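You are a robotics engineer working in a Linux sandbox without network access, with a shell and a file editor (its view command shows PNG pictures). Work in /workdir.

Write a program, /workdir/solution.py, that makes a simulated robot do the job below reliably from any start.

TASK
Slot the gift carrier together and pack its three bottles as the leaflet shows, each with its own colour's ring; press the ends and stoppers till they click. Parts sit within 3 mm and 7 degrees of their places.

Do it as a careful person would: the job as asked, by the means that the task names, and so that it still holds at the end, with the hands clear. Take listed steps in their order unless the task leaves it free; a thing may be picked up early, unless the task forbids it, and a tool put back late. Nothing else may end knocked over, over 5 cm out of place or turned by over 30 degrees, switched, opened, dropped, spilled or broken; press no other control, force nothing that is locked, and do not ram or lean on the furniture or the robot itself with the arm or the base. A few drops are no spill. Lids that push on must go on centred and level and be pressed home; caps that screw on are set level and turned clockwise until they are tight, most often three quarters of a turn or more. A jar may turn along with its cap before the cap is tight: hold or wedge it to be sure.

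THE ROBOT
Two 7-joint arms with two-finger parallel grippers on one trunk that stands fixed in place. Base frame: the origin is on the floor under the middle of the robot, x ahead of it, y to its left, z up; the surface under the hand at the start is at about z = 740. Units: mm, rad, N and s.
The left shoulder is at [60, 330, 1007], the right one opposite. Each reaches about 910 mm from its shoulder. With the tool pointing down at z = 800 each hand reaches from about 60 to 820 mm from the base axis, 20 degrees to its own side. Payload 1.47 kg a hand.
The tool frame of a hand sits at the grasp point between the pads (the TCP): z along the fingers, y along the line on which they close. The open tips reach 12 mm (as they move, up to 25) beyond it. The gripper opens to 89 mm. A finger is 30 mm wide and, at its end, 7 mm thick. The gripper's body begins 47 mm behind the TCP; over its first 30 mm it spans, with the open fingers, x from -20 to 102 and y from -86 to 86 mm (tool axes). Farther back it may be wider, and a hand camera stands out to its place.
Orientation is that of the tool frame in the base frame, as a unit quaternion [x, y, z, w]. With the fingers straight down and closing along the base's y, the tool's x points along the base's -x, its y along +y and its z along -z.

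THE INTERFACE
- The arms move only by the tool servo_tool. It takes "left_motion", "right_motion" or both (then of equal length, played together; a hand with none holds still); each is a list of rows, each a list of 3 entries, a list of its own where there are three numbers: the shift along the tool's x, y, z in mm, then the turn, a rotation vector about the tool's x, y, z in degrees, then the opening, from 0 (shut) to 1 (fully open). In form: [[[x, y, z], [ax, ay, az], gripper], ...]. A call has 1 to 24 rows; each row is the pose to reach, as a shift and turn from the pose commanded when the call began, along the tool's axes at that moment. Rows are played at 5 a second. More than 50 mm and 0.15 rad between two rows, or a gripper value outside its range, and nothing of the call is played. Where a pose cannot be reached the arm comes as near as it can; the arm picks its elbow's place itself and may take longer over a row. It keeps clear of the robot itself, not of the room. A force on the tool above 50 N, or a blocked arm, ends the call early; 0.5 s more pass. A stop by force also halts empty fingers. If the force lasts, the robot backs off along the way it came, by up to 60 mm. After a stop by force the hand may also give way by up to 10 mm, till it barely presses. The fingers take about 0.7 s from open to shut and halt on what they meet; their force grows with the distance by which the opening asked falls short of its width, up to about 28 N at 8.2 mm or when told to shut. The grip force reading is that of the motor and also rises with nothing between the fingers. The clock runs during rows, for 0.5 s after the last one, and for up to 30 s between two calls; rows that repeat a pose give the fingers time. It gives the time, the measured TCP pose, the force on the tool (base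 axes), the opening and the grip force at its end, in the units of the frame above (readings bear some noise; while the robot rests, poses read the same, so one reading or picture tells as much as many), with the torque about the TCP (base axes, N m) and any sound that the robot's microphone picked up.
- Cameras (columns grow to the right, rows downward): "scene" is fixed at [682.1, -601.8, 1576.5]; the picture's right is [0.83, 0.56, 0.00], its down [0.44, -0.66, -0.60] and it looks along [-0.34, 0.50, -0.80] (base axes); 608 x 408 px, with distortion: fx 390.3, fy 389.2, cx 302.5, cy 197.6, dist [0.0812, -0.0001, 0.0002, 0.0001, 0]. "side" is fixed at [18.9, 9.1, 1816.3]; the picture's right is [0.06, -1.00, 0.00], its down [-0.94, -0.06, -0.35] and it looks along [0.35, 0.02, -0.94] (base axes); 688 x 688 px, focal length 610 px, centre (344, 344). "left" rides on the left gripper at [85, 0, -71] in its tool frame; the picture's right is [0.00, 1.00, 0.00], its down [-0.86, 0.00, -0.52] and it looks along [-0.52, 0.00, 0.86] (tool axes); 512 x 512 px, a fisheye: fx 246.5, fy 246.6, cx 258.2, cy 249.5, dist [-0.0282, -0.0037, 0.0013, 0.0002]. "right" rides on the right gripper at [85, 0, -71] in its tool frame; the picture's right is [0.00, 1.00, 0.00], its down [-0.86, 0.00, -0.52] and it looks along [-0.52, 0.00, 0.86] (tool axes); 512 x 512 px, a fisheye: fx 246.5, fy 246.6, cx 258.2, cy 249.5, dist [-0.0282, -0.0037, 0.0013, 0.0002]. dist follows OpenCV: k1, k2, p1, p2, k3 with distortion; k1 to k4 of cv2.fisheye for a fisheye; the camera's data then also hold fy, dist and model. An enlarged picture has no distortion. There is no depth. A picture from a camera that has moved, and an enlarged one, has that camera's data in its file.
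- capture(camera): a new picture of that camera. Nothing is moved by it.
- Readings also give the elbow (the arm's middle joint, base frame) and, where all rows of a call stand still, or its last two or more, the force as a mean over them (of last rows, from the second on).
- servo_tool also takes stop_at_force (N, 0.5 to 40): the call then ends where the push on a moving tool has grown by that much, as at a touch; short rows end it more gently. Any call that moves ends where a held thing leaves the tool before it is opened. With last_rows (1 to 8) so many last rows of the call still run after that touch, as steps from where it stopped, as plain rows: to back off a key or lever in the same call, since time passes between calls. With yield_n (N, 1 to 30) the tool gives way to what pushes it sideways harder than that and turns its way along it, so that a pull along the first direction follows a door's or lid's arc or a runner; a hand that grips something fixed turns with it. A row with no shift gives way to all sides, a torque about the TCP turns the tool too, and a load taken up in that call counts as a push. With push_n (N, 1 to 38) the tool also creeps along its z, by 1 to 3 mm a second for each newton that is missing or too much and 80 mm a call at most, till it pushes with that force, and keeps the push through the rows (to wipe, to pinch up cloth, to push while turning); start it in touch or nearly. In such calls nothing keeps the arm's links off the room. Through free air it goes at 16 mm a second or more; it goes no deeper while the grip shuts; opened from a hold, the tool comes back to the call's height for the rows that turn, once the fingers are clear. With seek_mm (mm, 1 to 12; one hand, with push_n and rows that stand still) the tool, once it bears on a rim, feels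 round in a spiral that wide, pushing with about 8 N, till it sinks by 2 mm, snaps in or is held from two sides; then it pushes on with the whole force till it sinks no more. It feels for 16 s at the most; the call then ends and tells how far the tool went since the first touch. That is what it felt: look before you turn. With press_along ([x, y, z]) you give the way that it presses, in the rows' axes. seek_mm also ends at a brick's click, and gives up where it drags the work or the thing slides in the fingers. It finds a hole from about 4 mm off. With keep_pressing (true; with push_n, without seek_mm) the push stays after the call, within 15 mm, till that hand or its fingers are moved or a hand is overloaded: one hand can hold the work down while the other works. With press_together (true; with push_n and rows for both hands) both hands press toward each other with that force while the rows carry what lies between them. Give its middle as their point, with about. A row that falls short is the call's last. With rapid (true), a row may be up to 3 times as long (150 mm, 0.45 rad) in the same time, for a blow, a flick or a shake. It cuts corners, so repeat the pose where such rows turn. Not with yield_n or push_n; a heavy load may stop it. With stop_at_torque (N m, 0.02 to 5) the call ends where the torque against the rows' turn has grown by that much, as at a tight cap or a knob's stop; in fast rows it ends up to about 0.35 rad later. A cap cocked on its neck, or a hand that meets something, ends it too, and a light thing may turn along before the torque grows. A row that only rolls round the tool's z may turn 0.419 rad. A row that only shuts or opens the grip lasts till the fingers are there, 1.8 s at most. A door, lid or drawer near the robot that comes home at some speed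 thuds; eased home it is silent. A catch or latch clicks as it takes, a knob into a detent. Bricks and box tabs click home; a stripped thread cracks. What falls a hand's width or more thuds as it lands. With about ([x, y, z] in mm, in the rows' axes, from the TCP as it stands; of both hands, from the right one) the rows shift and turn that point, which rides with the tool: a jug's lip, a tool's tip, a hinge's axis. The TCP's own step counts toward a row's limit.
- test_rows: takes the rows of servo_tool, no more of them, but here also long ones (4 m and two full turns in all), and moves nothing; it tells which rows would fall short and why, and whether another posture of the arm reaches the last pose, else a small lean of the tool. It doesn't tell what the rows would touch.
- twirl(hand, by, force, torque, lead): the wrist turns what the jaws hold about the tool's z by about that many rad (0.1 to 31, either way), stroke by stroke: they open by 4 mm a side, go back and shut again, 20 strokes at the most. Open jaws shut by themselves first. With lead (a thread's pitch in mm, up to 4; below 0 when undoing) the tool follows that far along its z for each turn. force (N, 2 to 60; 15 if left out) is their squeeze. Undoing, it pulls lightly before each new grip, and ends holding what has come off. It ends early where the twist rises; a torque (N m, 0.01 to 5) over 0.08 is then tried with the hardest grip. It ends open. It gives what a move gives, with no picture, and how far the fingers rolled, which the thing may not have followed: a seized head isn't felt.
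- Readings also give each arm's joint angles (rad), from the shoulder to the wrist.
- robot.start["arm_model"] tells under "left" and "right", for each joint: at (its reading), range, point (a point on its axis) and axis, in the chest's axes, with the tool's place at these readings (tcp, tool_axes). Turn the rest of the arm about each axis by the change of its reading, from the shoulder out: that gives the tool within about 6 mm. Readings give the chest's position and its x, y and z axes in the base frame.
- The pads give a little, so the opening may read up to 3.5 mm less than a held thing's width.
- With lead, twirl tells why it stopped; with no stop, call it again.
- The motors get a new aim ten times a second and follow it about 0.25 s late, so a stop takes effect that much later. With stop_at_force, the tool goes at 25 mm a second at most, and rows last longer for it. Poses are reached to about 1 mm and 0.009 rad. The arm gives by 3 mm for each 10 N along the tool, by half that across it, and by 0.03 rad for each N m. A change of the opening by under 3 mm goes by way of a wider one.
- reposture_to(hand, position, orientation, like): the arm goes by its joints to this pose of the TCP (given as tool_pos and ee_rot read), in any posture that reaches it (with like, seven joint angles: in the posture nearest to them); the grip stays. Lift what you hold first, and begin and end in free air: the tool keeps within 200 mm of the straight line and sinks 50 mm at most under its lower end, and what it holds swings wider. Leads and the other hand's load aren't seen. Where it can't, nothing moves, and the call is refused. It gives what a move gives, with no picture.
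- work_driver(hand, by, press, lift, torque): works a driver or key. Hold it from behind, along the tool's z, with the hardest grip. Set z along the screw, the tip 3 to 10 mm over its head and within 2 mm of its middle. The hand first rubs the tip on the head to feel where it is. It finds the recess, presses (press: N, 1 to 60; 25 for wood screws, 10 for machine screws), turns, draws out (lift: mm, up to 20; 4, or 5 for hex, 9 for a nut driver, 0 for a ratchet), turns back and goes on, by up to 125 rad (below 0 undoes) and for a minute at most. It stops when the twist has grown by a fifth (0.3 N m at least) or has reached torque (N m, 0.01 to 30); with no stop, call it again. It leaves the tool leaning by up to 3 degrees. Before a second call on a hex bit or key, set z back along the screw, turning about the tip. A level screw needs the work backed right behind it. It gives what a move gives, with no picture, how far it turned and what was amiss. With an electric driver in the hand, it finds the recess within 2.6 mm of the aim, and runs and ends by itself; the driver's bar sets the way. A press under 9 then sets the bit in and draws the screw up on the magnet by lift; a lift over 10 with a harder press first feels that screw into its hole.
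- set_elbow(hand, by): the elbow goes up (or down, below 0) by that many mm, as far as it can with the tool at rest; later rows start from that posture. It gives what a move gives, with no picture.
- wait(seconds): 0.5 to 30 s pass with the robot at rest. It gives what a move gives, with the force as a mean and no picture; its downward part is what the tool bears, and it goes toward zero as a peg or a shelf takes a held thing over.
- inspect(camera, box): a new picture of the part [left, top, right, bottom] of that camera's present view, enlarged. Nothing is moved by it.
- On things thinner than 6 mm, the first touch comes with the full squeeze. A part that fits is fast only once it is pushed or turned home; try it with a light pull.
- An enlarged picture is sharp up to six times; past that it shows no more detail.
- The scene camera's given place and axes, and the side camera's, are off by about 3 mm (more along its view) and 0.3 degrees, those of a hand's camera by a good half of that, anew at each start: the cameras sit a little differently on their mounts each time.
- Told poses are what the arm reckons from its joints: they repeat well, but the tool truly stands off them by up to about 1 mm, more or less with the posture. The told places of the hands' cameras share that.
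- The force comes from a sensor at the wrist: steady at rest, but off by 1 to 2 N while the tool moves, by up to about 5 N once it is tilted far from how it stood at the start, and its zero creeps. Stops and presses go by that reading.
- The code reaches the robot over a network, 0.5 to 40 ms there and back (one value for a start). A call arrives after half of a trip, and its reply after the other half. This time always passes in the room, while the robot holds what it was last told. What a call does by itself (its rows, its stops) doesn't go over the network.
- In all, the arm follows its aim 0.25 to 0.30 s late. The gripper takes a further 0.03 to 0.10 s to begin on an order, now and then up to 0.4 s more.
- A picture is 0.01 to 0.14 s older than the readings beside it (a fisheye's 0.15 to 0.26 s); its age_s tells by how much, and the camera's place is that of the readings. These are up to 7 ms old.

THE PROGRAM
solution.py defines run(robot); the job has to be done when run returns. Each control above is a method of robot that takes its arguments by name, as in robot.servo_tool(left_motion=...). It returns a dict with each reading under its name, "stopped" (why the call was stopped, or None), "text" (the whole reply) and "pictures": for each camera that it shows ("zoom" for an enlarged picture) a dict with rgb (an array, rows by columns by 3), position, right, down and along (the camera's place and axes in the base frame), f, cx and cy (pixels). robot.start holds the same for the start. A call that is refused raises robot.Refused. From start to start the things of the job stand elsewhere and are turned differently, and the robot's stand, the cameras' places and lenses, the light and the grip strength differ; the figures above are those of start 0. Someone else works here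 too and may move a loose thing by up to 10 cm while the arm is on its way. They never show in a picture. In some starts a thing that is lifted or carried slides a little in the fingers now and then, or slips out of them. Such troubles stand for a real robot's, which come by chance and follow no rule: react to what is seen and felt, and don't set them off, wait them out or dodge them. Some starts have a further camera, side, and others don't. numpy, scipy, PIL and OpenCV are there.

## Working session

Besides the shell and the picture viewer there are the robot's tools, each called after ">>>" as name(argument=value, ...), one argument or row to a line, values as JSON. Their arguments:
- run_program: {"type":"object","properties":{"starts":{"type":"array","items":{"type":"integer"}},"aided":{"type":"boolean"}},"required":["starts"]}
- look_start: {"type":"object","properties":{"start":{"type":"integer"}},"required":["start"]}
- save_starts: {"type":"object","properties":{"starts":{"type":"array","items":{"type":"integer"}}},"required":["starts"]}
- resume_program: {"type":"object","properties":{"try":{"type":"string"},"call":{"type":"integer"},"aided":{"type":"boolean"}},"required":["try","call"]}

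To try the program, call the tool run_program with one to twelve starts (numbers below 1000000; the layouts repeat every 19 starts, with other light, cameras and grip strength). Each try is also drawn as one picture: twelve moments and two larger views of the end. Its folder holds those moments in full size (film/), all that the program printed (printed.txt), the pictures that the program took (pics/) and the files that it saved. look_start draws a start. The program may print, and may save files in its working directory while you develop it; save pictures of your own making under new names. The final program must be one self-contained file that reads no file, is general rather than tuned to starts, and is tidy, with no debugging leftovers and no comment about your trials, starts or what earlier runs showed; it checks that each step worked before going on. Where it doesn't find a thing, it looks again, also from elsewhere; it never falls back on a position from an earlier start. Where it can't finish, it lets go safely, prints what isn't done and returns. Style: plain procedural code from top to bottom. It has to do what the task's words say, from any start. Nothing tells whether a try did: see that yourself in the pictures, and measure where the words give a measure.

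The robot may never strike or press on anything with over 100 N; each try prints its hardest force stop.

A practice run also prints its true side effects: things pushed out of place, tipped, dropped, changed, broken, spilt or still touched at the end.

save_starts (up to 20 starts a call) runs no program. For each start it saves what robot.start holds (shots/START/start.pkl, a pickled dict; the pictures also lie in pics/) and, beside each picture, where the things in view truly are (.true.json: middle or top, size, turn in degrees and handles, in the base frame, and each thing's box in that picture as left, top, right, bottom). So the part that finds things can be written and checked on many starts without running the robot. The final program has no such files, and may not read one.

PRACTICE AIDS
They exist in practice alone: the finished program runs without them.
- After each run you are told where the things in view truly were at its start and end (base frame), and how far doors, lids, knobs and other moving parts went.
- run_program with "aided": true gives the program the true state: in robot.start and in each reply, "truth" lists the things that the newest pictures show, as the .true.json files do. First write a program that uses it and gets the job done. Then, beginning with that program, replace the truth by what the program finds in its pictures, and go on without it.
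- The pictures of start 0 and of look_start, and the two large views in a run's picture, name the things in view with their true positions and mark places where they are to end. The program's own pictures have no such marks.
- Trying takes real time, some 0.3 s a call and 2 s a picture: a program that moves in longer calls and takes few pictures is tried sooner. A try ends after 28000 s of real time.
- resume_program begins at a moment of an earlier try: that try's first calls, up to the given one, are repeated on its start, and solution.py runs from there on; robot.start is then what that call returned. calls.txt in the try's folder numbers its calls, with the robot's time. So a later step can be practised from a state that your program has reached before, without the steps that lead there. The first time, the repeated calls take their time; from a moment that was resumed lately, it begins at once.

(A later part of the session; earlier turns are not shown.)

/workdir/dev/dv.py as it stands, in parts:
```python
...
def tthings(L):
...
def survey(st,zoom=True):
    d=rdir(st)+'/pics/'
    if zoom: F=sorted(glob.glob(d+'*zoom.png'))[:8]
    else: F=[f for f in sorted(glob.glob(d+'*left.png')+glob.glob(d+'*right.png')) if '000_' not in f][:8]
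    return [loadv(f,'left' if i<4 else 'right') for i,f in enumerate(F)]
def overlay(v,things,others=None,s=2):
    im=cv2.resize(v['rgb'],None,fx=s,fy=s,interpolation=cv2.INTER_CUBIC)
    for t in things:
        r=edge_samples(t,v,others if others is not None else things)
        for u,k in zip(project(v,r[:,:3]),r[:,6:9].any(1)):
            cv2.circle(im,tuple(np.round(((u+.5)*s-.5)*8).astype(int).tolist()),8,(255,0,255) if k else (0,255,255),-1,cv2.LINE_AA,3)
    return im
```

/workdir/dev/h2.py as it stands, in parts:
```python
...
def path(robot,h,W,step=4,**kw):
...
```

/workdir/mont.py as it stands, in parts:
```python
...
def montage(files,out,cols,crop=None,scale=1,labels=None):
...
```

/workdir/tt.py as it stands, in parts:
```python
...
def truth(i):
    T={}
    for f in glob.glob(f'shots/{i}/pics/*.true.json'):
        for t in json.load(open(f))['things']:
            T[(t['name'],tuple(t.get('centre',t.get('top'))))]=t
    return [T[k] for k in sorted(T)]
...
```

```bash
cd /workdir; ls; cat src/a_shapes.py
```

```text
dev
lg.sh
mont.py
pics
runs
shots
solution.py
src
start0
tt.py
v
"""Slots the gift carrier together and packs it in the leaflet's order.

Poses are 4 x 4 matrices in the base frame; lengths are in mm, angles in degrees.
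A thing is a dict with its kind, colour, pose and state. Its frame lies at the middle
of its underside, with x along its length and z up.
"""
import cv2
import numpy as np
from scipy.spatial.transform import Rotation

TABLE = 740.0
TRAY_FLOOR = 746.0
UP = np.array([0.0, 0.0, 1.0])
HANDS = ("left", "right")
SHOULDER = {"left": np.array([60.0, 330.0, 1007.0]), "right": np.array([60.0, -330.0, 1007.0])}
OUTWARD = {"left": 1.0, "right": -1.0}
BOTTLE_ORDER = ("red", "yellow", "blue")


# ---------------------------------------------------------------- poses

def shift(x=0.0, y=0.0, z=0.0):
    pose = np.eye(4)
    pose[:3, 3] = x, y, z
    return pose


def turn(x=0.0, y=0.0, z=0.0):
    pose = np.eye(4)
    pose[:3, :3] = Rotation.from_rotvec(np.radians([x, y, z])).as_matrix()
    return pose


def twist(six):
    return shift(*six[:3]) @ turn(*six[3:])


def untwist(pose):
    return np.r_[pose[:3, 3], Rotation.from_matrix(pose[:3, :3]).as_rotvec(degrees=True)]


def inverse(pose):
    result = np.eye(4)
    result[:3, :3] = pose[:3, :3].T
    result[:3, 3] = -pose[:3, :3].T @ pose[:3, 3]
    return result


def carry(pose, points):
    return np.asarray(points, float) @ pose[:3, :3].T + pose[:3, 3]


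def standing(x, y, z, yaw=0.0):
    return shift(x, y, z) @ turn(z=yaw)


def yaw_of(pose):
    return np.degrees(np.arctan2(pose[1, 0], pose[0, 0]))


def wrap(angle, period=360.0):
    return (angle + period / 2) % period - period / 2


def unit(vectors):
    return vectors / (np.linalg.norm(vectors, axis=-1, keepdims=True) + 1e-12)


def spaced(low, high, gap):
    return np.linspace(low, high, int(np.ceil(abs(high - low) / gap)) + 1)


# ---------------------------------------------------------------- shapes
# An edge sample is a row: point, tangent, the normals of its two faces, and 1 where the
# surface has the thing's own colour. A solid is a row: middle, half sizes, 1 if round.

def box(x0, x1, y0, y1, z0, z1):
    return [(x0 + x1) / 2, (y0 + y1) / 2, (z0 + z1) / 2, abs(x1 - x0) / 2, abs(y1 - y0) / 2, abs(z1 - z0) / 2, 0]


def post(radius, z0, z1, x=0.0, y=0.0):
    return [x, y, (z0 + z1) / 2, radius, radius, (z1 - z0) / 2, 1]


def line_edge(start, stop, first, second, gap):
    start, stop = np.array(start, float), np.array(stop, float)
    count = max(1, round(np.linalg.norm(stop - start) / gap))
    return [np.r_[start + (stop - start) * (i + 0.5) / count, unit(stop - start), first, second, 1]
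            for i in range(count)]


def prism_edges(outlines, low, high, gap):
    """Edges of outlines in the xy plane drawn out along z; holes run clockwise."""
    rows = []
    for outline in outlines:
        corners = np.array(outline, float)
        runs = unit(np.roll(corners, -1, 0) - corners)
        normals = np.c_[runs[:, 1], -runs[:, 0], np.zeros(len(runs))]
        for i, corner in enumerate(corners):
            following = corners[(i + 1) % len(corners)]
            rows += line_edge([*corner, high], [*following, high], UP, normals[i], gap)
            rows += line_edge([*corner, low], [*following, low], -UP, normals[i], gap)
            if normals[i] @ normals[i - 1] < 0.8:
                rows += line_edge([*corner, low], [*corner, high], normals[i], normals[i - 1], gap)
    return np.array(rows)


def mirrored(half):
    return half + [(-x, y) for x, y in half[::-1]]


def oblong(x, y, half_x, half_y):
    return [(x + half_x, y - half_y), (x + half_x, y + half_y), (x - half_x, y + half_y), (x - half_x, y - half_y)]


def round_hole(x, radius):
    return [(x + radius * np.cos(a), -radius * np.sin(a)) for a in np.arange(12) * np.pi / 6]


def plate(outlines, thickness, blocks):
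    """An upright plate: outlines and blocks (x0, x1, z0, z1) are given in its xz plane."""
    edges = prism_edges(outlines, -thickness / 2, thickness / 2, 3.0)
    edges[:, :12] = (edges[:, :12].reshape(-1, 3) @ turn(x=90)[:3, :3].T).reshape(-1, 12)
    solids = [box(x0, x1, -thickness / 2, thickness / 2, z0, z1) for x0, x1, z0, z1 in blocks]
    return {"edges": edges, "solids": np.array(solids), "barrels": []}


def slab(outlines, height, solids, gap=3.0):
    return {"edges": prism_edges(outlines, 0.0, height, gap), "solids": np.array(solids), "barrels": []}


def lathe(profile, solids, gap):
    """A round thing; the profile lists radius, height, and 1 where the next stretch has the own colour."""
    rows, barrels = [], []
    runs = unit(np.diff(np.array(profile, float)[:, :2], axis=0))
    for i in range(1, len(profile) - 1):
        radius, height, own = profile[i]
        count = max(16, round(2 * np.pi * radius / gap))
        for angle in np.arange(count) * 2 * np.pi / count:
            out = np.array([np.cos(angle), np.sin(angle), 0.0])
            normals = [run[1] * out - run[0] * UP for run in runs[i - 1:i + 1]]
            rows.append(np.r_[radius * out + height * UP, np.cross(UP, out), normals[0], normals[1],
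                              own * profile[i - 1][2]])
        if profile[i + 1][0] == radius and profile[i + 1][1] > height:
            barrels += [(radius, z, own) for z in spaced(height, profile[i + 1][1], gap)[1:-1]]
    return {"edges": np.array(rows), "solids": np.array(solids), "barrels": barrels}


def tray(fittings):
    walls = [box(-148, 148, -129, 129, 0, 6), box(143, 148, -129, 129, 0, 47), box(-148, -143, -129, 129, 0, 12),
             box(-148, 148, 124, 129, 0, 12), box(-148, 148, -129, -124, 0, 12)]
    return slab([oblong(0, 0, 148, 129)], 10.0, walls + fittings, 6.0)


SHAPES = {
    "floor": slab([oblong(0, 0, 112, 46), oblong(94.5, 0, 5, 22.5)[::-1], oblong(-94.5, 0, 5, 22.5)[::-1]], 16.0,
                  [box(-112, 112, -46, 46, 0, 16)]),
    "end": plate([mirrored([(22, 0), (22, 11), (46, 11), (46, 64.5), (42, 68.5), (36.5, 68.5), (34.5, 64.5),
                            (34.5, 43.5), (27.5, 43.5), (27.5, 64.5), (25.5, 68.5), (22, 68.5), (22, 205),
                            (13, 214)]), oblong(0, 193, 8.5, 6.7)[::-1]], 9.0,
                 [(-22, 22, 0, 186.3), (-46, 46, 11, 43.5), (34.5, 46, 11, 67), (-46, -34.5, 11, 67),
                  (-27.5, 27.5, 11, 67), (8.5, 22, 186, 207), (-22, -8.5, 186, 207), (-15, 15, 199.7, 214)]),
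    "side": plate([mirrored([(87.5, 0), (89.5, 4), (89.5, 25), (99.5, 25), (99.5, 4), (101.5, 0), (112, 0),
                             (112, 46), (108, 50), (36.85, 50), (34.85, 46), (34.85, 30), (27.65, 30),
                             (27.65, 46), (25.65, 50)])], 6.0,
                  [(-89.5, 89.5, 0, 30), (99.5, 112, 0, 47), (-112, -99.5, 0, 47), (34.85, 109, 25, 50),
                   (-109, -34.85, 25, 50), (-27.65, 27.65, 25, 50)]),
    "divider": plate([mirrored([(25.5, 0), (27.5, 4), (27.5, 20), (34.5, 20), (34.5, 4), (36.5, 0), (44, 0),
                                (44, 48), (40, 52)])], 6.0,
                     [(-27.5, 27.5, 0, 20), (34.5, 44, 0, 20), (-44, -34.5, 0, 20), (-44, 44, 20, 49),
                      (-41, 41, 20, 52)]),
    "bar": slab([mirrored([(116, -8), (120, -6), (120, 6), (116, 8)]), round_hole(106.6, 3.5),
                 round_hole(-106.6, 3.5)], 12.0, [box(-119, 119, -8, 8, 0, 12)]),
    "bottle": lathe([(0, 0, 0), (27, 2, 0), (27, 13, 1), (27, 65, 0), (27, 71, 1), (27, 94, 0), (12.5, 112, 0),
                     (13, 122, 1), (13, 136, 0), (13, 149.5, 0), (0, 150, 0)],
                    [post(27, 0, 96), post(19, 96, 105), post(13, 96, 150)], 3.0),
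    "ring": lathe([(15, 0, 1), (23, 0, 1), (23, 12, 1), (15, 12, 1), (15, 0, 1)], [post(23, 0, 12)], 2.0),
    "stopper": lathe([(0, 0, 0), (8.8, 2, 0), (8.8, 12, 1), (14, 12, 1), (14, 23.5, 1), (11.8, 26, 1), (0, 26, 1)],
                     [post(8.8, 0, 12), post(14, 12, 24.5)], 1.5),
    "peg": lathe([(0, 0, 0), (3, 1, 0), (3, 18, 1), (6.5, 18, 1), (6.5, 32.5, 1), (5, 34, 1), (0, 34, 1)],
                 [post(3, 0, 18), post(6.5, 18, 33)], 1.2),
    "parts tray": tray([post(7.5, 6, 18, x, -102) for x in (55, 105)]
                       + [box(-36, -8, y - 5, y + 5, 6, 26) for y in (-71, 71)]
                       + [box(x - 8, x + 8, -60, 60, 6, 18) for x in (-76, -121)]
                       + [box(49, 109, y - 9, y + 9, 6, 16) for y in (100, 52, 4, -42)]),
    "bottle tray": tray([post(13, 6, 16, -95, y) for y in (-80, 0, 80)]),
    "leaflet": slab([oblong(148.5, 0, 148.5, 210)], 2.0, [box(0, 297, -210, 210, -1, 2)], 10.0),
}
LEAFLET_LEAN = turn(y=-59)


def finger_reach(width):
    return np.sqrt(55.0 ** 2 - (width / 2 - 9) ** 2) - 30


def hand_solids(width):
    """The gripper and its camera as boxes in the tool frame."""
    tip, pad, knuckle = finger_reach(width), width / 2, 52.5 + 0.4 * width
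    solids = [box(-23, 23, -52, 52, -47, -80), box(-29, 29, -52, 52, -80, -110), box(-35, 35, -52, 52, -110, -145),
              box(-56, -30, -17, 17, -82, -120), box(72, 105, -24, 24, -66, -110), box(30, 100, -16, 16, -105, -135)]
    for side in (1, -1):
        solids += [box(-15.5, 15.5, side * pad, side * (pad + 7), tip - 10, tip),
                   box(-15.5, 15.5, side * pad, side * (pad + 14), tip - 39, tip - 10)]
        for part in (0.2, 0.5, 0.8):
            outer = pad + 14 + (knuckle - pad - 14) * (part + 0.2)
            low = tip - 31 + (-9 - tip) * (part - 0.15) / 0.65
            solids.append(box(-18, 18, side * pad, side * outer, -70, low))
    return np.array(solids)


def surface_points(solids, gap):
    points = []
    for solid in solids:
        grid = np.stack(np.meshgrid(*[spaced(-half, half, gap) for half in solid[3:6]]), -1).reshape(-1, 3)
        grid = grid[(np.abs(grid) > solid[3:6] - 1e-6).any(1)]
        if solid[6]:
            grid[:, :2] = unit(grid[:, :2]) * np.abs(grid[:, :2]).max(1, keepdims=True)
        points.append(grid + solid[:3])
    return np.concatenate(points)


def new_thing(kind, colour, pose):
    return {"kind": kind, "colour": colour, "pose": pose, "state": "loose"}


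def name_of(thing):
    return f"{thing['colour']} {thing['kind']}" if thing["kind"] in ("bottle", "ring") else thing["kind"]


def middle_of(thing):
    solids = SHAPES[thing["kind"]]["solids"]
    low, high = (solids[:, :3] - solids[:, 3:6]).min(0), (solids[:, :3] + solids[:, 3:6]).max(0)
    return carry(thing["pose"], (low + high) / 2), np.linalg.norm(high - low) / 2


# ---------------------------------------------------------------- cameras

def project(view, points):
    x, y, z = ((points - view["pose"][:3, 3]) @ view["pose"][:3, :3]).T
    k = view["dist"]
    if view["model"] == "fisheye":
        radius = np.hypot(x, y) + 1e-9
        angle = np.arctan2(radius, z)
        scale = angle * np.polyval([k[3], k[2], k[1], k[0], 1], angle ** 2) / radius
        scale = np.where(angle < 1.0, scale, 1e3)
    else:
        depth = np.maximum(z, 1e-3)
        square = np.minimum((x * x + y * y) / depth ** 2, 2.0)
        scale = (1 + k[0] * square + k[1] * square ** 2) / depth
    return np.c_[x * scale, y * scale] * view["focal"] + view["centre"]


def in_picture(view, pixels, border=3):
    rows, columns = view["rgb"].shape[:2]
    return ((pixels >= border) & (pixels <= [columns - 1 - border, rows - 1 - border])).all(-1)


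def hidden_by(solids, pose, eye, points, grow):
    """Which of the points the solids hide from the eye."""
    back = inverse(pose)
    starts = carry(back, points)
    rays = carry(back, eye) - starts
    rays[np.abs(rays) < 1e-6] = 1e-6
    offsets = starts[:, None] - solids[:, :3]
    halves = np.maximum(solids[:, 3:6] + grow, 0.1)
    near, far = (-halves - offsets) / rays[:, None], (halves - offsets) / rays[:, None]
    enter, leave = np.minimum(near, far).max(2), np.maximum(near, far).min(2)
    if solids[:, 6].any():
        flat = (rays[:, :2] ** 2).sum(1)[:, None]
        closest = -(offsets[..., :2] * rays[:, None, :2]).sum(2) / flat
        square = closest ** 2 - ((offsets[..., :2] ** 2).sum(2) - halves[:, 0] ** 2) / flat
        span = np.where(solids[:, 6] > 0, np.sign(square) * np.sqrt(np.abs(square)), np.inf)
        enter, leave = np.maximum(enter, closest - span), np.minimum(leave, closest + span)
    return ((enter < leave) & (leave > 0) & (enter < 1)).any(1)


def edge_samples(thing, view, others):
    """The thing's edges that the view shows: points, tangents, and where its outline has it inside."""
    shape, pose, eye = SHAPES[thing["kind"]], thing["pose"], view["pose"][:3, 3]
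    edges, local_eye = shape["edges"], carry(inverse(pose), view["pose"][:3, 3])
    sight = unit(local_eye - edges[:, :3])
    facing = np.c_[(sight * edges[:, 6:9]).sum(1), (sight * edges[:, 9:12]).sum(1)]
    inward = np.where(facing.min(1, keepdims=True) < 0.03, -unit(edges[:, 6:9] + edges[:, 9:12]), 0.0)
    rows = np.c_[edges[:, :6], inward, edges[:, 12]][facing.max(1) > 0.03]
    bearing, distance = np.arctan2(local_eye[1], local_eye[0]), np.hypot(*local_eye[:2])
    for radius, height, own in shape["barrels"]:
        if distance > 1.3 * radius:
            for angle in bearing + np.array([1, -1]) * np.arccos(radius / distance):
                out = np.array([np.cos(angle), np.sin(angle), 0.0])
                rows = np.vstack([rows, np.r_[radius * out + height * UP, UP, -out, own]])
    rows = np.c_[carry(pose, rows[:, :3]), rows[:, 3:6] @ pose[:3, :3].T, rows[:, 6:9] @ pose[:3, :3].T, rows[:, 9]]
    rows = rows[in_picture(view, project(view, rows[:, :3]), 6)]
    rows = rows[np.abs((unit(eye - rows[:, :3]) * rows[:, 3:6]).sum(1)) < 0.97]
    covers = [(SHAPES[other["kind"]]["solids"], other["pose"], 0.6) for other in others if other is not thing]
    if thing["kind"] != "ring":
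        covers.append((shape["solids"], pose, -0.8))
    for solids, where, grow in covers + view["covers"]:
        rows = rows[~hidden_by(solids, where, eye, rows[:, :3], grow)]
    return rows
```

```bash
cd /workdir; cat dev/dv.py; echo ------; cat dev/base.py; echo ------; cat dev/h2.py; echo -----; cat dev/k1.py; echo ----; cat tt.py mont.py lg.sh
```

```text
"""offline helpers"""
import sys,json,glob,re,ast,pickle,time
sys.path.insert(0,'/workdir'); sys.path.insert(0,'/workdir/dev')
for f in sorted(glob.glob('/workdir/src/*.py')): exec(compile(open(f).read(),f,'exec'))
from mont import montage
from tt import truth
MOUNT0=np.eye(4); MOUNT0[:3,:3]=np.array([[0,1,0],[-.8556,0,-.5176],[-.5176,0,.8556]]).T; MOUNT0[:3,3]=85,0,-71.2
def loadv(f,hand=None,w=89):
    c=json.load(open(f.replace('.png','.json'))); rgb=cv2.imread(f)[:,:,::-1].copy()
    P=np.eye(4); P[:3,:3]=Rotation.from_matrix(np.array([c['right'],c['down'],c['along']]).T).as_matrix(); P[:3,3]=c['position']
    v=dict(rgb=rgb,pose=P,focal=np.array([c['f'],c.get('fy',c['f'])]),centre=np.array([c['cx'],c['cy']]),dist=c.get('dist',[0]*4),model=c.get('model','pinhole'),covers=[],camera=hand,file=f)
    if hand: v['tool']=P@inverse(MOUNT0); v['covers']=[(np.delete(hand_solids(w),[4,5],0),v['tool'],2.0)]
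    return v
HT={'floor':16,'end':214,'side':50,'divider':52,'bar':12,'bottle':150,'ring':12,'stopper':26,'peg':34}
def tthings(L):
    out=[]
    for t in L:
        n=t['name'].split(); k=n[-1]
        if k not in HT: continue
        col=n[0] if k in('bottle','ring') else {'end':'light','side':'light','peg':'green'}.get(k,'dark')
        T=standing(*t['centre'],t['yaw']+(90 if k in('end','divider') else 0))@turn(x=90 if t['tilt']==90 else 0)@shift(z=-HT[k]/2)
        out.append(new_thing(k,col,T))
    return out
def rdir(st): return glob.glob(f'/workdir/runs/00[78]_start{st}')[0]
def survey(st,zoom=True):
    d=rdir(st)+'/pics/'
    if zoom: F=sorted(glob.glob(d+'*zoom.png'))[:8]
    else: F=[f for f in sorted(glob.glob(d+'*left.png')+glob.glob(d+'*right.png')) if '000_' not in f][:8]
    return [loadv(f,'left' if i<4 else 'right') for i,f in enumerate(F)]
def overlay(v,things,others=None,s=2):
    im=cv2.resize(v['rgb'],None,fx=s,fy=s,interpolation=cv2.INTER_CUBIC)
    for t in things:
        r=edge_samples(t,v,others if others is not None else things)
        for u,k in zip(project(v,r[:,:3]),r[:,6:9].any(1)):
            cv2.circle(im,tuple(np.round(((u+.5)*s-.5)*8).astype(int).tolist()),8,(255,0,255) if k else (0,255,255),-1,cv2.LINE_AA,3)
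    return im
------
import numpy as np, cv2, time, pickle
from scipy.spatial.transform import Rotation as Rot
ST={}; CMD={}; CAM={}
SH={'left':np.array([60,330.]),'right':np.array([60,-330.])}
def upd(r):
    for k,v in r.items():
        if k not in('pictures',): ST[k]=v
    return r
def pose(h): return np.array(ST[h+'_tool_pos'],float), Rot.from_quat(ST[h+'_ee_rot']).as_matrix()
DOWN=np.diag([-1.,1,-1])
def Rz(d): return Rot.from_euler('z',d,degrees=True).as_matrix()
def Ry(d): return Rot.from_euler('y',d,degrees=True).as_matrix()
def Rx(d): return Rot.from_euler('x',d,degrees=True).as_matrix()
def down(psi): return Rz(psi-180)@DOWN
def wrap(a): return (a+180)%360-180
G={'left':1.,'right':1.}
def init(robot):
    upd(robot.start)
    for h in G:
        CMD[h]=pose(h); G[h]=min(1,ST[h+'_grip_width']/88.8)
        if h in robot.start['pictures']:
            c=robot.start['pictures'][h]; CAM[h]=c
    if not CAM:
        for h in G: CAM[h]=robot.capture(camera=h)['pictures'][h]
def split(R):
    z=R[:,2]; ax=np.cross([0,0,-1.],z); s=np.linalg.norm(ax)
    tv=ax/s*np.arctan2(s,-z[2]) if s>1e-9 else np.zeros(3)
    Q=Rot.from_rotvec(tv).as_matrix().T@R
    return tv,np.degrees(np.arctan2(Q[1,0],Q[0,0]))
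def head(h,p): d=np.array(p[:2])-SH[h]; return np.degrees(np.arctan2(d[1],d[0]))
def go(robot,h,p,R,g=None,step=45,hold=1,**kw):
    if g is not None: G[h]=g
    p=np.array(p,float)
    p0,R0=CMD[h]; t0,y0=split(R0); t1,y1=split(R)
    j=np.degrees(ST[h+'_joint angles'][6])*(1 if h=='left' else -1)
    rel0=j+wrap(y0-head(h,p0)-j); y0=head(h,p0)+rel0
    y1=head(h,p)+wrap(y1-head(h,p))
    if abs(wrap(y1-y0))<25: y1=y0+wrap(y1-y0)
    n=max(1,int(np.ceil(max(np.linalg.norm(p-p0)/step,(np.linalg.norm(t1-t0)+abs(np.radians(y1-y0)))/0.14))))
    P=[(p0+(p-p0)*s,Rot.from_rotvec(t0+(t1-t0)*s).as_matrix()@down(y0+(y1-y0)*s)) for s in np.arange(1,n+1)/n]
    P+=[P[-1]]*hold
    for i in range(0,len(P),20):
        p0,R0=CMD[h]
        rows=[[list(R0.T@(q-p0)),list(Rot.from_matrix(R0.T@Q).as_rotvec(degrees=True)),G[h]] for q,Q in P[i:i+20]]
        r=upd(robot.servo_tool(**{h+'_motion':rows},**kw))
        CMD[h]=P[i:i+20][-1]
        e=np.linalg.norm(pose(h)[0]-CMD[h][0])
        if r['stopped'] or e>3:
            print('STOP',h,r['stopped'],round(e,1),[l for l in r['text'].split('\n') if not l.startswith(('left_','right_','chest','clock'))]); CMD[h]=pose(h); break
    return r
def grip(robot,h,g): return go(robot,h,*CMD[h],g=g,hold=3)
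def proj(c,P):
    P=np.atleast_2d(P)-np.array(c['position'])
    x,y,z=P@np.array(c['right']),P@np.array(c['down']),P@np.array(c['along'])
    if c.get('model')=='fisheye':
        r=np.hypot(x,y)+1e-9; t=np.arctan2(r,z); k=c['dist']
        s=t*(1+k[0]*t**2+k[1]*t**4+k[2]*t**6+k[3]*t**8)/r
        return np.c_[c['f']*x*s+c['cx'],c['fy']*y*s+c['cy']]
    x=x/z;y=y/z
    if c.get('model')=='radial':
        k=c['dist'];r2=x*x+y*y;s=1+k[0]*r2+k[1]*r2**2+k[4]*r2**3
        x,y=x*s+2*k[2]*x*y+k[3]*(r2+2*x*x),y*s+k[2]*(r2+2*y*y)+2*k[3]*x*y
    return np.c_[c['f']*x+c['cx'],c.get('fy',c['f'])*y+c['cy']]
CM=np.array([[0,1,0],[-.8561,0,-.5168],[-.5168,0,.8561]]).T
def camnow(h):
    p,R=pose(h); c=dict(CAM[h]); A=R@CM
    c.update(position=p+R@[85,0,-71.3],right=A[:,0],down=A[:,1],along=A[:,2]); return c
def zoom(robot,h,P,rad):
    c=camnow(h); P=np.array(P,float)
    u=proj(c,P)[0]; s=max(20,c['f']*rad/np.linalg.norm(P-c['position']))
    b=[int(np.clip(v,0,512)) for v in (u[0]-s,u[1]-s,u[0]+s,u[1]+s)]
    return robot.inspect(camera=h,box=b)['pictures']['zoom']
def things(robot,name): return sorted([t for t in robot.start['truth'] if name in t['name']],key=lambda t:t['centre'][1])
def st(h): return f"{h} pos {ST[h+'_tool_pos']} rot {ST[h+'_ee_rot']} F {ST[h+'_force']} T {ST[h+'_torque']} w {ST[h+'_grip_width']} gf {ST[h+'_grip_force']} j {ST[h+'_joint angles']} "+str([l for l in ST['text'].split('\n') if not l.startswith(('left_','right_','chest','left joints','right joints'))])
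------
LOG=open('log.txt','w')
def log(*a): print(*a,file=LOG,flush=True)
print=lambda *a,**k: __import__('builtins').print(*[str(x)[:150] for x in a],file=LOG,flush=True)
def s2(h): return f"{h} p {ST[h+'_tool_pos']} q {ST[h+'_ee_rot']} F {ST[h+'_force']} T {ST[h+'_torque']} w {ST[h+'_grip_width']} gf {ST[h+'_grip_force']} "+str([l[:60] for l in ST['text'].split('\n') if not l.startswith(('left_','right_','chest','left joints','right joints','clock'))])
def tr(robot,name,cam='scene'):
    r=robot.capture(camera=cam); T=[t for t in r['truth'] if name in t['name']]; log([(t['name'],t['centre'],t['yaw'],t['tilt']) for t in T]); return T
def up(robot,h,z,g=None):
    q=CMD[h][0]; return go(robot,h,[q[0],q[1],z],CMD[h][1],g=g,hold=0)
def dirv(y): return np.array([np.cos(np.radians(y)),np.sin(np.radians(y)),0])
Z=np.array([0,0,1.])
def at(p,z): return np.array([p[0],p[1],z],float)
def path(robot,h,W,step=4,**kw):
    P=[];p0,R0=CMD[h]
    for p,R in W:
        rv=Rot.from_matrix(R@R0.T).as_rotvec(); n=max(1,int(np.ceil(max(np.linalg.norm(p-p0)/step,np.linalg.norm(rv)/.06))))
        P+=[(p0+(p-p0)*s,Rot.from_rotvec(rv*s).as_matrix()@R0) for s in np.arange(1,n+1)/n]; p0,R0=p,R
    for i in range(0,len(P),24):
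        p0,R0=CMD[h]
        rows=[[list(R0.T@(q-p0)),list(Rot.from_matrix(R0.T@Q).as_rotvec(degrees=True)),G[h]] for q,Q in P[i:i+24]]
        r=upd(robot.servo_tool(**{h+'_motion':rows},**kw)); CMD[h]=P[i:i+24][-1]
        if r['stopped']: CMD[h]=pose(h); return False
    return True
def carrier(robot):
    T=tr(robot,'floor'); f=T[0]; return np.array(f['centre']),dirv(f['yaw']),dirv(f['yaw']+90),f['yaw']
def bottle_in(robot,h,t,R,la,lb,L=157,th=6,d=2.2,outer=False):
    def W(oa,ob,z,ta,tb):
        Q=Rot.from_rotvec(np.cross(Z,la*np.radians(ta)+lb*np.radians(tb))).as_matrix()
        return at(t+la*oa+lb*ob,z)+Q@Z*L,Q@R
    e=0 if outer else d
    path(robot,h,[W(4 if outer else -d,-d,850,th,th)],step=30)
    ok=path(robot,h,[W(-d,-d,833,th,th),W(-d,-d,825.5,th,th),W(e,-d,825.5,th,th),W(e,-d,825.5,th,th),W(e,-d,820,th,th)],stop_at_force=4) and path(robot,h,[W(0,-d,813.5,th/3,th),W(0,d,813.5,th/3,th),W(0,d,813.5,th/3,th),W(0,d,808,th/3,th),W(0,0,800,0,0)],stop_at_force=5)
    if ok: path(robot,h,[W(0,0,752,0,0)],step=8,stop_at_force=8)
    return ok
-----
import sys; sys.path.insert(0,'/workdir/dev')
from vt import *
import pickle
from scipy.spatial.transform import Rotation as Rot
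def fk(m,q):
    R=np.eye(3);t=np.zeros(3);P=[];A=[]
    for i in range(7):
        p=np.array(m['point'][i]);a=np.array(m['axis'][i]);a=a/np.linalg.norm(a)
        P.append(R@p+t);A.append(R@a)
        Q=Rot.from_rotvec(a*(q[i]-m['at'][i])).as_matrix()
        t=t+R@(p-Q@p);R=R@Q
    return np.array(P)+[0,0,1007],np.array(A),R@m['tcp']+t+[0,0,1007],R@np.array(m['tool_axes']).T
if __name__=='__main__':
  s=pickle.load(open('shots/0/start.pkl','rb'))
  for h in ('left','right'):
    P,A,t,R=fk(s['arm_model'][h],np.zeros(7)); print(np.round(P,1),np.round(A,2),t.round(1),R.round(2))
  P,A,t,R=fk(s['arm_model']['left'],[0.4,-0.901,-0.182,2.485,-0.281,1.126,-0.304]);print(P.round(),A[3],t)
  ims=[]
  for i in (0,1,15):
    s=pickle.load(open(f'shots/{i}/start.pkl','rb')); c=s['pictures']['side']; im=c['rgb'].copy()
    for h in ('left','right'):
        P,A,t,R=fk(s['arm_model'][h],s[h+'_joint angles'])
        u=proj(c,np.r_[P,[t]]).astype(np.int32); cv2.polylines(im,[u],False,(255,0,0),1)
        for p in (P[3],P[4],(P[3]+P[4])/2):
            for k in range(-150,151,50):
                v=proj(c,p+A[3]*k)[0].astype(int); cv2.circle(im,tuple(v.tolist()),3,(0,0,255) if k>0 else (0,160,0),-1)
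    ims.append(im)
  montage(ims,'v/a.png',3,scale=.9)
----
import json,glob,pickle
def truth(i):
    T={}
    for f in glob.glob(f'shots/{i}/pics/*.true.json'):
        for t in json.load(open(f))['things']:
            T[(t['name'],tuple(t.get('centre',t.get('top'))))]=t
    return [T[k] for k in sorted(T)]
if __name__=='__main__':
  for i in range(19):
    s=pickle.load(open(f'shots/{i}/start.pkl','rb'))
    print('---',i,s['left_tool_pos'],s['left_ee_rot'],s['right_tool_pos'],s['right_ee_rot'],s['chest position'],list(s['pictures']))
    o=[]
    for t in truth(i):
        n=t['name'].replace('carrier ','').replace('handle ','').replace('gift ','').replace('neck ','')
        o.append(f"{n} {[int(x) for x in t['centre']]} {t['yaw']:.0f}"+(f" t{t['tilt']}" if t['tilt'] else ''))
    print('; '.join(o))
import sys,numpy as np
from PIL import Image, ImageDraw
def montage(files,out,cols,crop=None,scale=1,labels=None):
    ims=[]
    for i,f in enumerate(files):
        im=Image.open(f).convert('RGB') if isinstance(f,str) else Image.fromarray(f)
        if crop: im=im.crop(crop)
        if scale!=1: im=im.resize((int(im.width*scale),int(im.height*scale)),Image.LANCZOS)
        ImageDraw.Draw(im).text((3,3),str(labels[i]) if labels else (f[-30:] if isinstance(f,str) else str(i)),fill=(255,255,0))
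        ims.append(im)
    w=max(i.width for i in ims);h=max(i.height for i in ims)
    rows=(len(ims)+cols-1)//cols
    M=Image.new('RGB',(w*cols,h*rows))
    for i,im in enumerate(ims): M.paste(im,((i%cols)*w,(i//cols)*h))
    M.save(out)
#!/bin/bash
d=${1:-$(ls -d runs/* | tail -1)}
cut -c1-${2:-240} $d/log.txt | grep -v '^STOP.*stopped in row' | sed 's/stopped in row.*/STOP/;' | tr -d "'"
```

```bash
cd /workdir; python3 tt.py | cut -c1-700 | head -14; cat > dev/t1.py <<'E'
import sys; sys.path.insert(0,'/workdir/dev')
from dv import *
st=int(sys.argv[1]); V=survey(st); T=tthings(truth(st%19))
montage([overlay(v,T,s=1) for v in V],'v/a.png',4,scale=.95)
V=survey(st,False)
montage([v['rgb'] for v in V],'v/b.png',4,scale=.95)
E
python3 dev/t1.py 19
```

```text
--- 0 [425.0, 182.6, 1083.0] [0.0, 1.0, 0.0, 0.0] [439.9, -143.4, 1003.3] [-0.001, 1.0, 0.0, 0.0] [-0.0, 0.0, 1006.7] ['scene', 'right', 'left', 'side']
blue bottle [480, -155, 821] -90; blue ring [602, -311, 746] 39; divider [476, 320, 772] -92; divider [477, 366, 772] -92; end [479, 414, 853] -92; end [480, 462, 853] -92; floor [338, 83, 748] -81; side [279, 368, 771] -92; side [324, 366, 771] -92; bar [365, 64, 762] 56; peg [230, 145, 757] 160; peg [528, 80, 757] 109; red bottle [383, -297, 821] -130; red ring [381, -430, 746] -171; yellow bottle [480, -315, 821] -90; yellow ring [385, -155, 752] -90
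--- 1 [444.7, 272.0, 1053.3] [0.0, 1.0, 0.0, 0.0] [447.3, -116.9, 1047.9] [0.0, 1.0, 0.0, 0.0] [0.1, -0.1, 1007.0] ['scene', 'right', 'left', 'side']
blue bottle [613, -114, 821] -180; blue ring [597, -386, 746] -40; divider [625, 353, 772] -90; divider [625, 399, 772] -90; end [625, 447, 853] -90; end [625, 495, 853] -90; floor [548, 107, 748] -86; side [427, 395, 771] -90; side [472, 395, 771] -90; bar [504, 174, 762] -18; peg [381, 391, 757] -133; peg [748, 341, 757] 79; red bottle [669, 0, 815] -24; red ring [528, -182, 752] -149; yellow bottle [624, -233, 821] 68; yellow ring [507, -84, 752] -179
--- 2 [425.8, 181.0, 1075.2] [-0.001, 1.0, 0.0, 0.0] [404.0, -225.8, 1029.3] [0.0, 1.0, 0.0, 0.001] [-0.0, -0.0, 1006.9] ['scene', 'right', 'left', 'side']
blue bottle [639, 49, 815] 71; blue ring [619, -200, 752] -80; divider [625, 253, 772] -90; divider [625, 299, 772] -90; end [625, 347, 853] -90; end [625, 395, 853] -90; floor [530, 31, 748] -89; side [427, 295, 771] -90; side [472, 295, 771] -90; bar [431, 19, 746] 78; peg [363, 325, 757] 59; peg [374, 236, 757] -75; red bottle [757, -314, 815] -55; red ring [493, -376, 752] 29; yellow bottle [625, -286, 821] -32; yellow ring [646, -376, 752] -131
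--- 3 [346.6, 609.9, 1002.4] [0.0, 1.0, 0.0, 0.0] [443.6, -131.2, 1013.5] [-0.001, 1.0, 0.0, 0.0] [0.1, 0.3, 1007.0] ['scene', 'right', 'left', 'side']
blue bottle [696, 82, 815] -89; blue ring [595, -209, 752] -84; divider [677, 322, 772] -92; divider [678, 368, 772] -92; end [679, 416, 853] -92; end [681, 464, 853] -92; floor [590, 76, 748] -92; side [480, 369, 771] -92; side [525, 368, 771] -92; bar [575, 164, 762] -100; peg [484, 164, 757] -7; peg [869, 332, 757] -171; red bottle [808, -212, 815] 94; red ring [500, -278, 752] -53; yellow bottle [706, 4, 815] -21; yellow ring [725, 168, 746] 27
--- 4 [482.1, 229.2, 1001.3] [0.0, 1.0, 0.0, 0.001] [448.1, -113.4, 1053.8] [-0.001, 1.0, 0.001, 0.001] [0.1, -0.2, 1007.0] ['scene', 'right', 'left', 'side']
blue bottle [412, -210, 821] 180; blue ring [581, -45, 746] 105; divider [525, 303, 772] -90; divider [525, 349, 772] -90; end [525, 397, 853] -90; end [525, 445, 853] -90; floor [438, 67, 748] -91; side [327, 345, 771] -90; side [372, 345, 771] -90; bar [372, 191, 746] -179; peg [273, 451, 757] 22; peg [338, 152, 757] -95; red bottle [323, 80, 815] -57; red ring [303, -2, 746] 8; yellow bottle [513, -221, 821] 164; yellow ring [340, -434, 746] -27
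--- 5 [443.3, 133.9, 1060.7] [0.0, 1.0, 0.0, 0.001] [484.4, -340.9, 989.7] [-0.001, 1.0, 0.0, 0.0] [0.0, 0.2, 1007.0] ['scene', 'right', 'left', 'side']
blue bottle [504, -205, 821] -45; blue ring [752, -242, 746] -58; divider [625, 253, 772] -90; divider [625, 299, 772] -90; end [625, 347, 853] -90; end [625, 395, 853] -90; floor [492, 0, 748] 117; side [427, 295, 771] -90; side [472, 295, 771] -90; bar [527, 295, 762] -90; peg [368, 184, 757] 3; peg [620, 13, 757] 136; red bottle [617, -280, 821] -89; red ring [489, -369, 752] 144; yellow bottle [618, -360, 821] -89; yellow ring [648, -93, 746] 129
--- 6 [388.4, 47.9, 1063.4] [0.0, 1.0, 0.001, 0.0] [460.9, -322.0, 1004.3] [0.0, 1.0, 0.0, 0.0] [-0.0, -0.1, 1006.8] ['scene', 'right', 'left', 'side']
blue bottle [680, -305, 821] -90; blue ring [463, -203, 746] 62; divider [675, 153, 772] -90; divider [675, 199, 772] -90; end [675, 247, 853] -90; end [675, 295, 853] -90; floor [595, -95, 748] -90; side [477, 195, 771] -90; side [522, 195, 771] -90; bar [516, -52, 746] 73; peg [440, -83, 757] 124; peg [717, -129, 757] -73; red bottle [571, -328, 821] -98; red ring [559, -564, 746] 75; yellow bottle [680, -465, 821] -90; yellow ring [706, -213, 746] 150
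```

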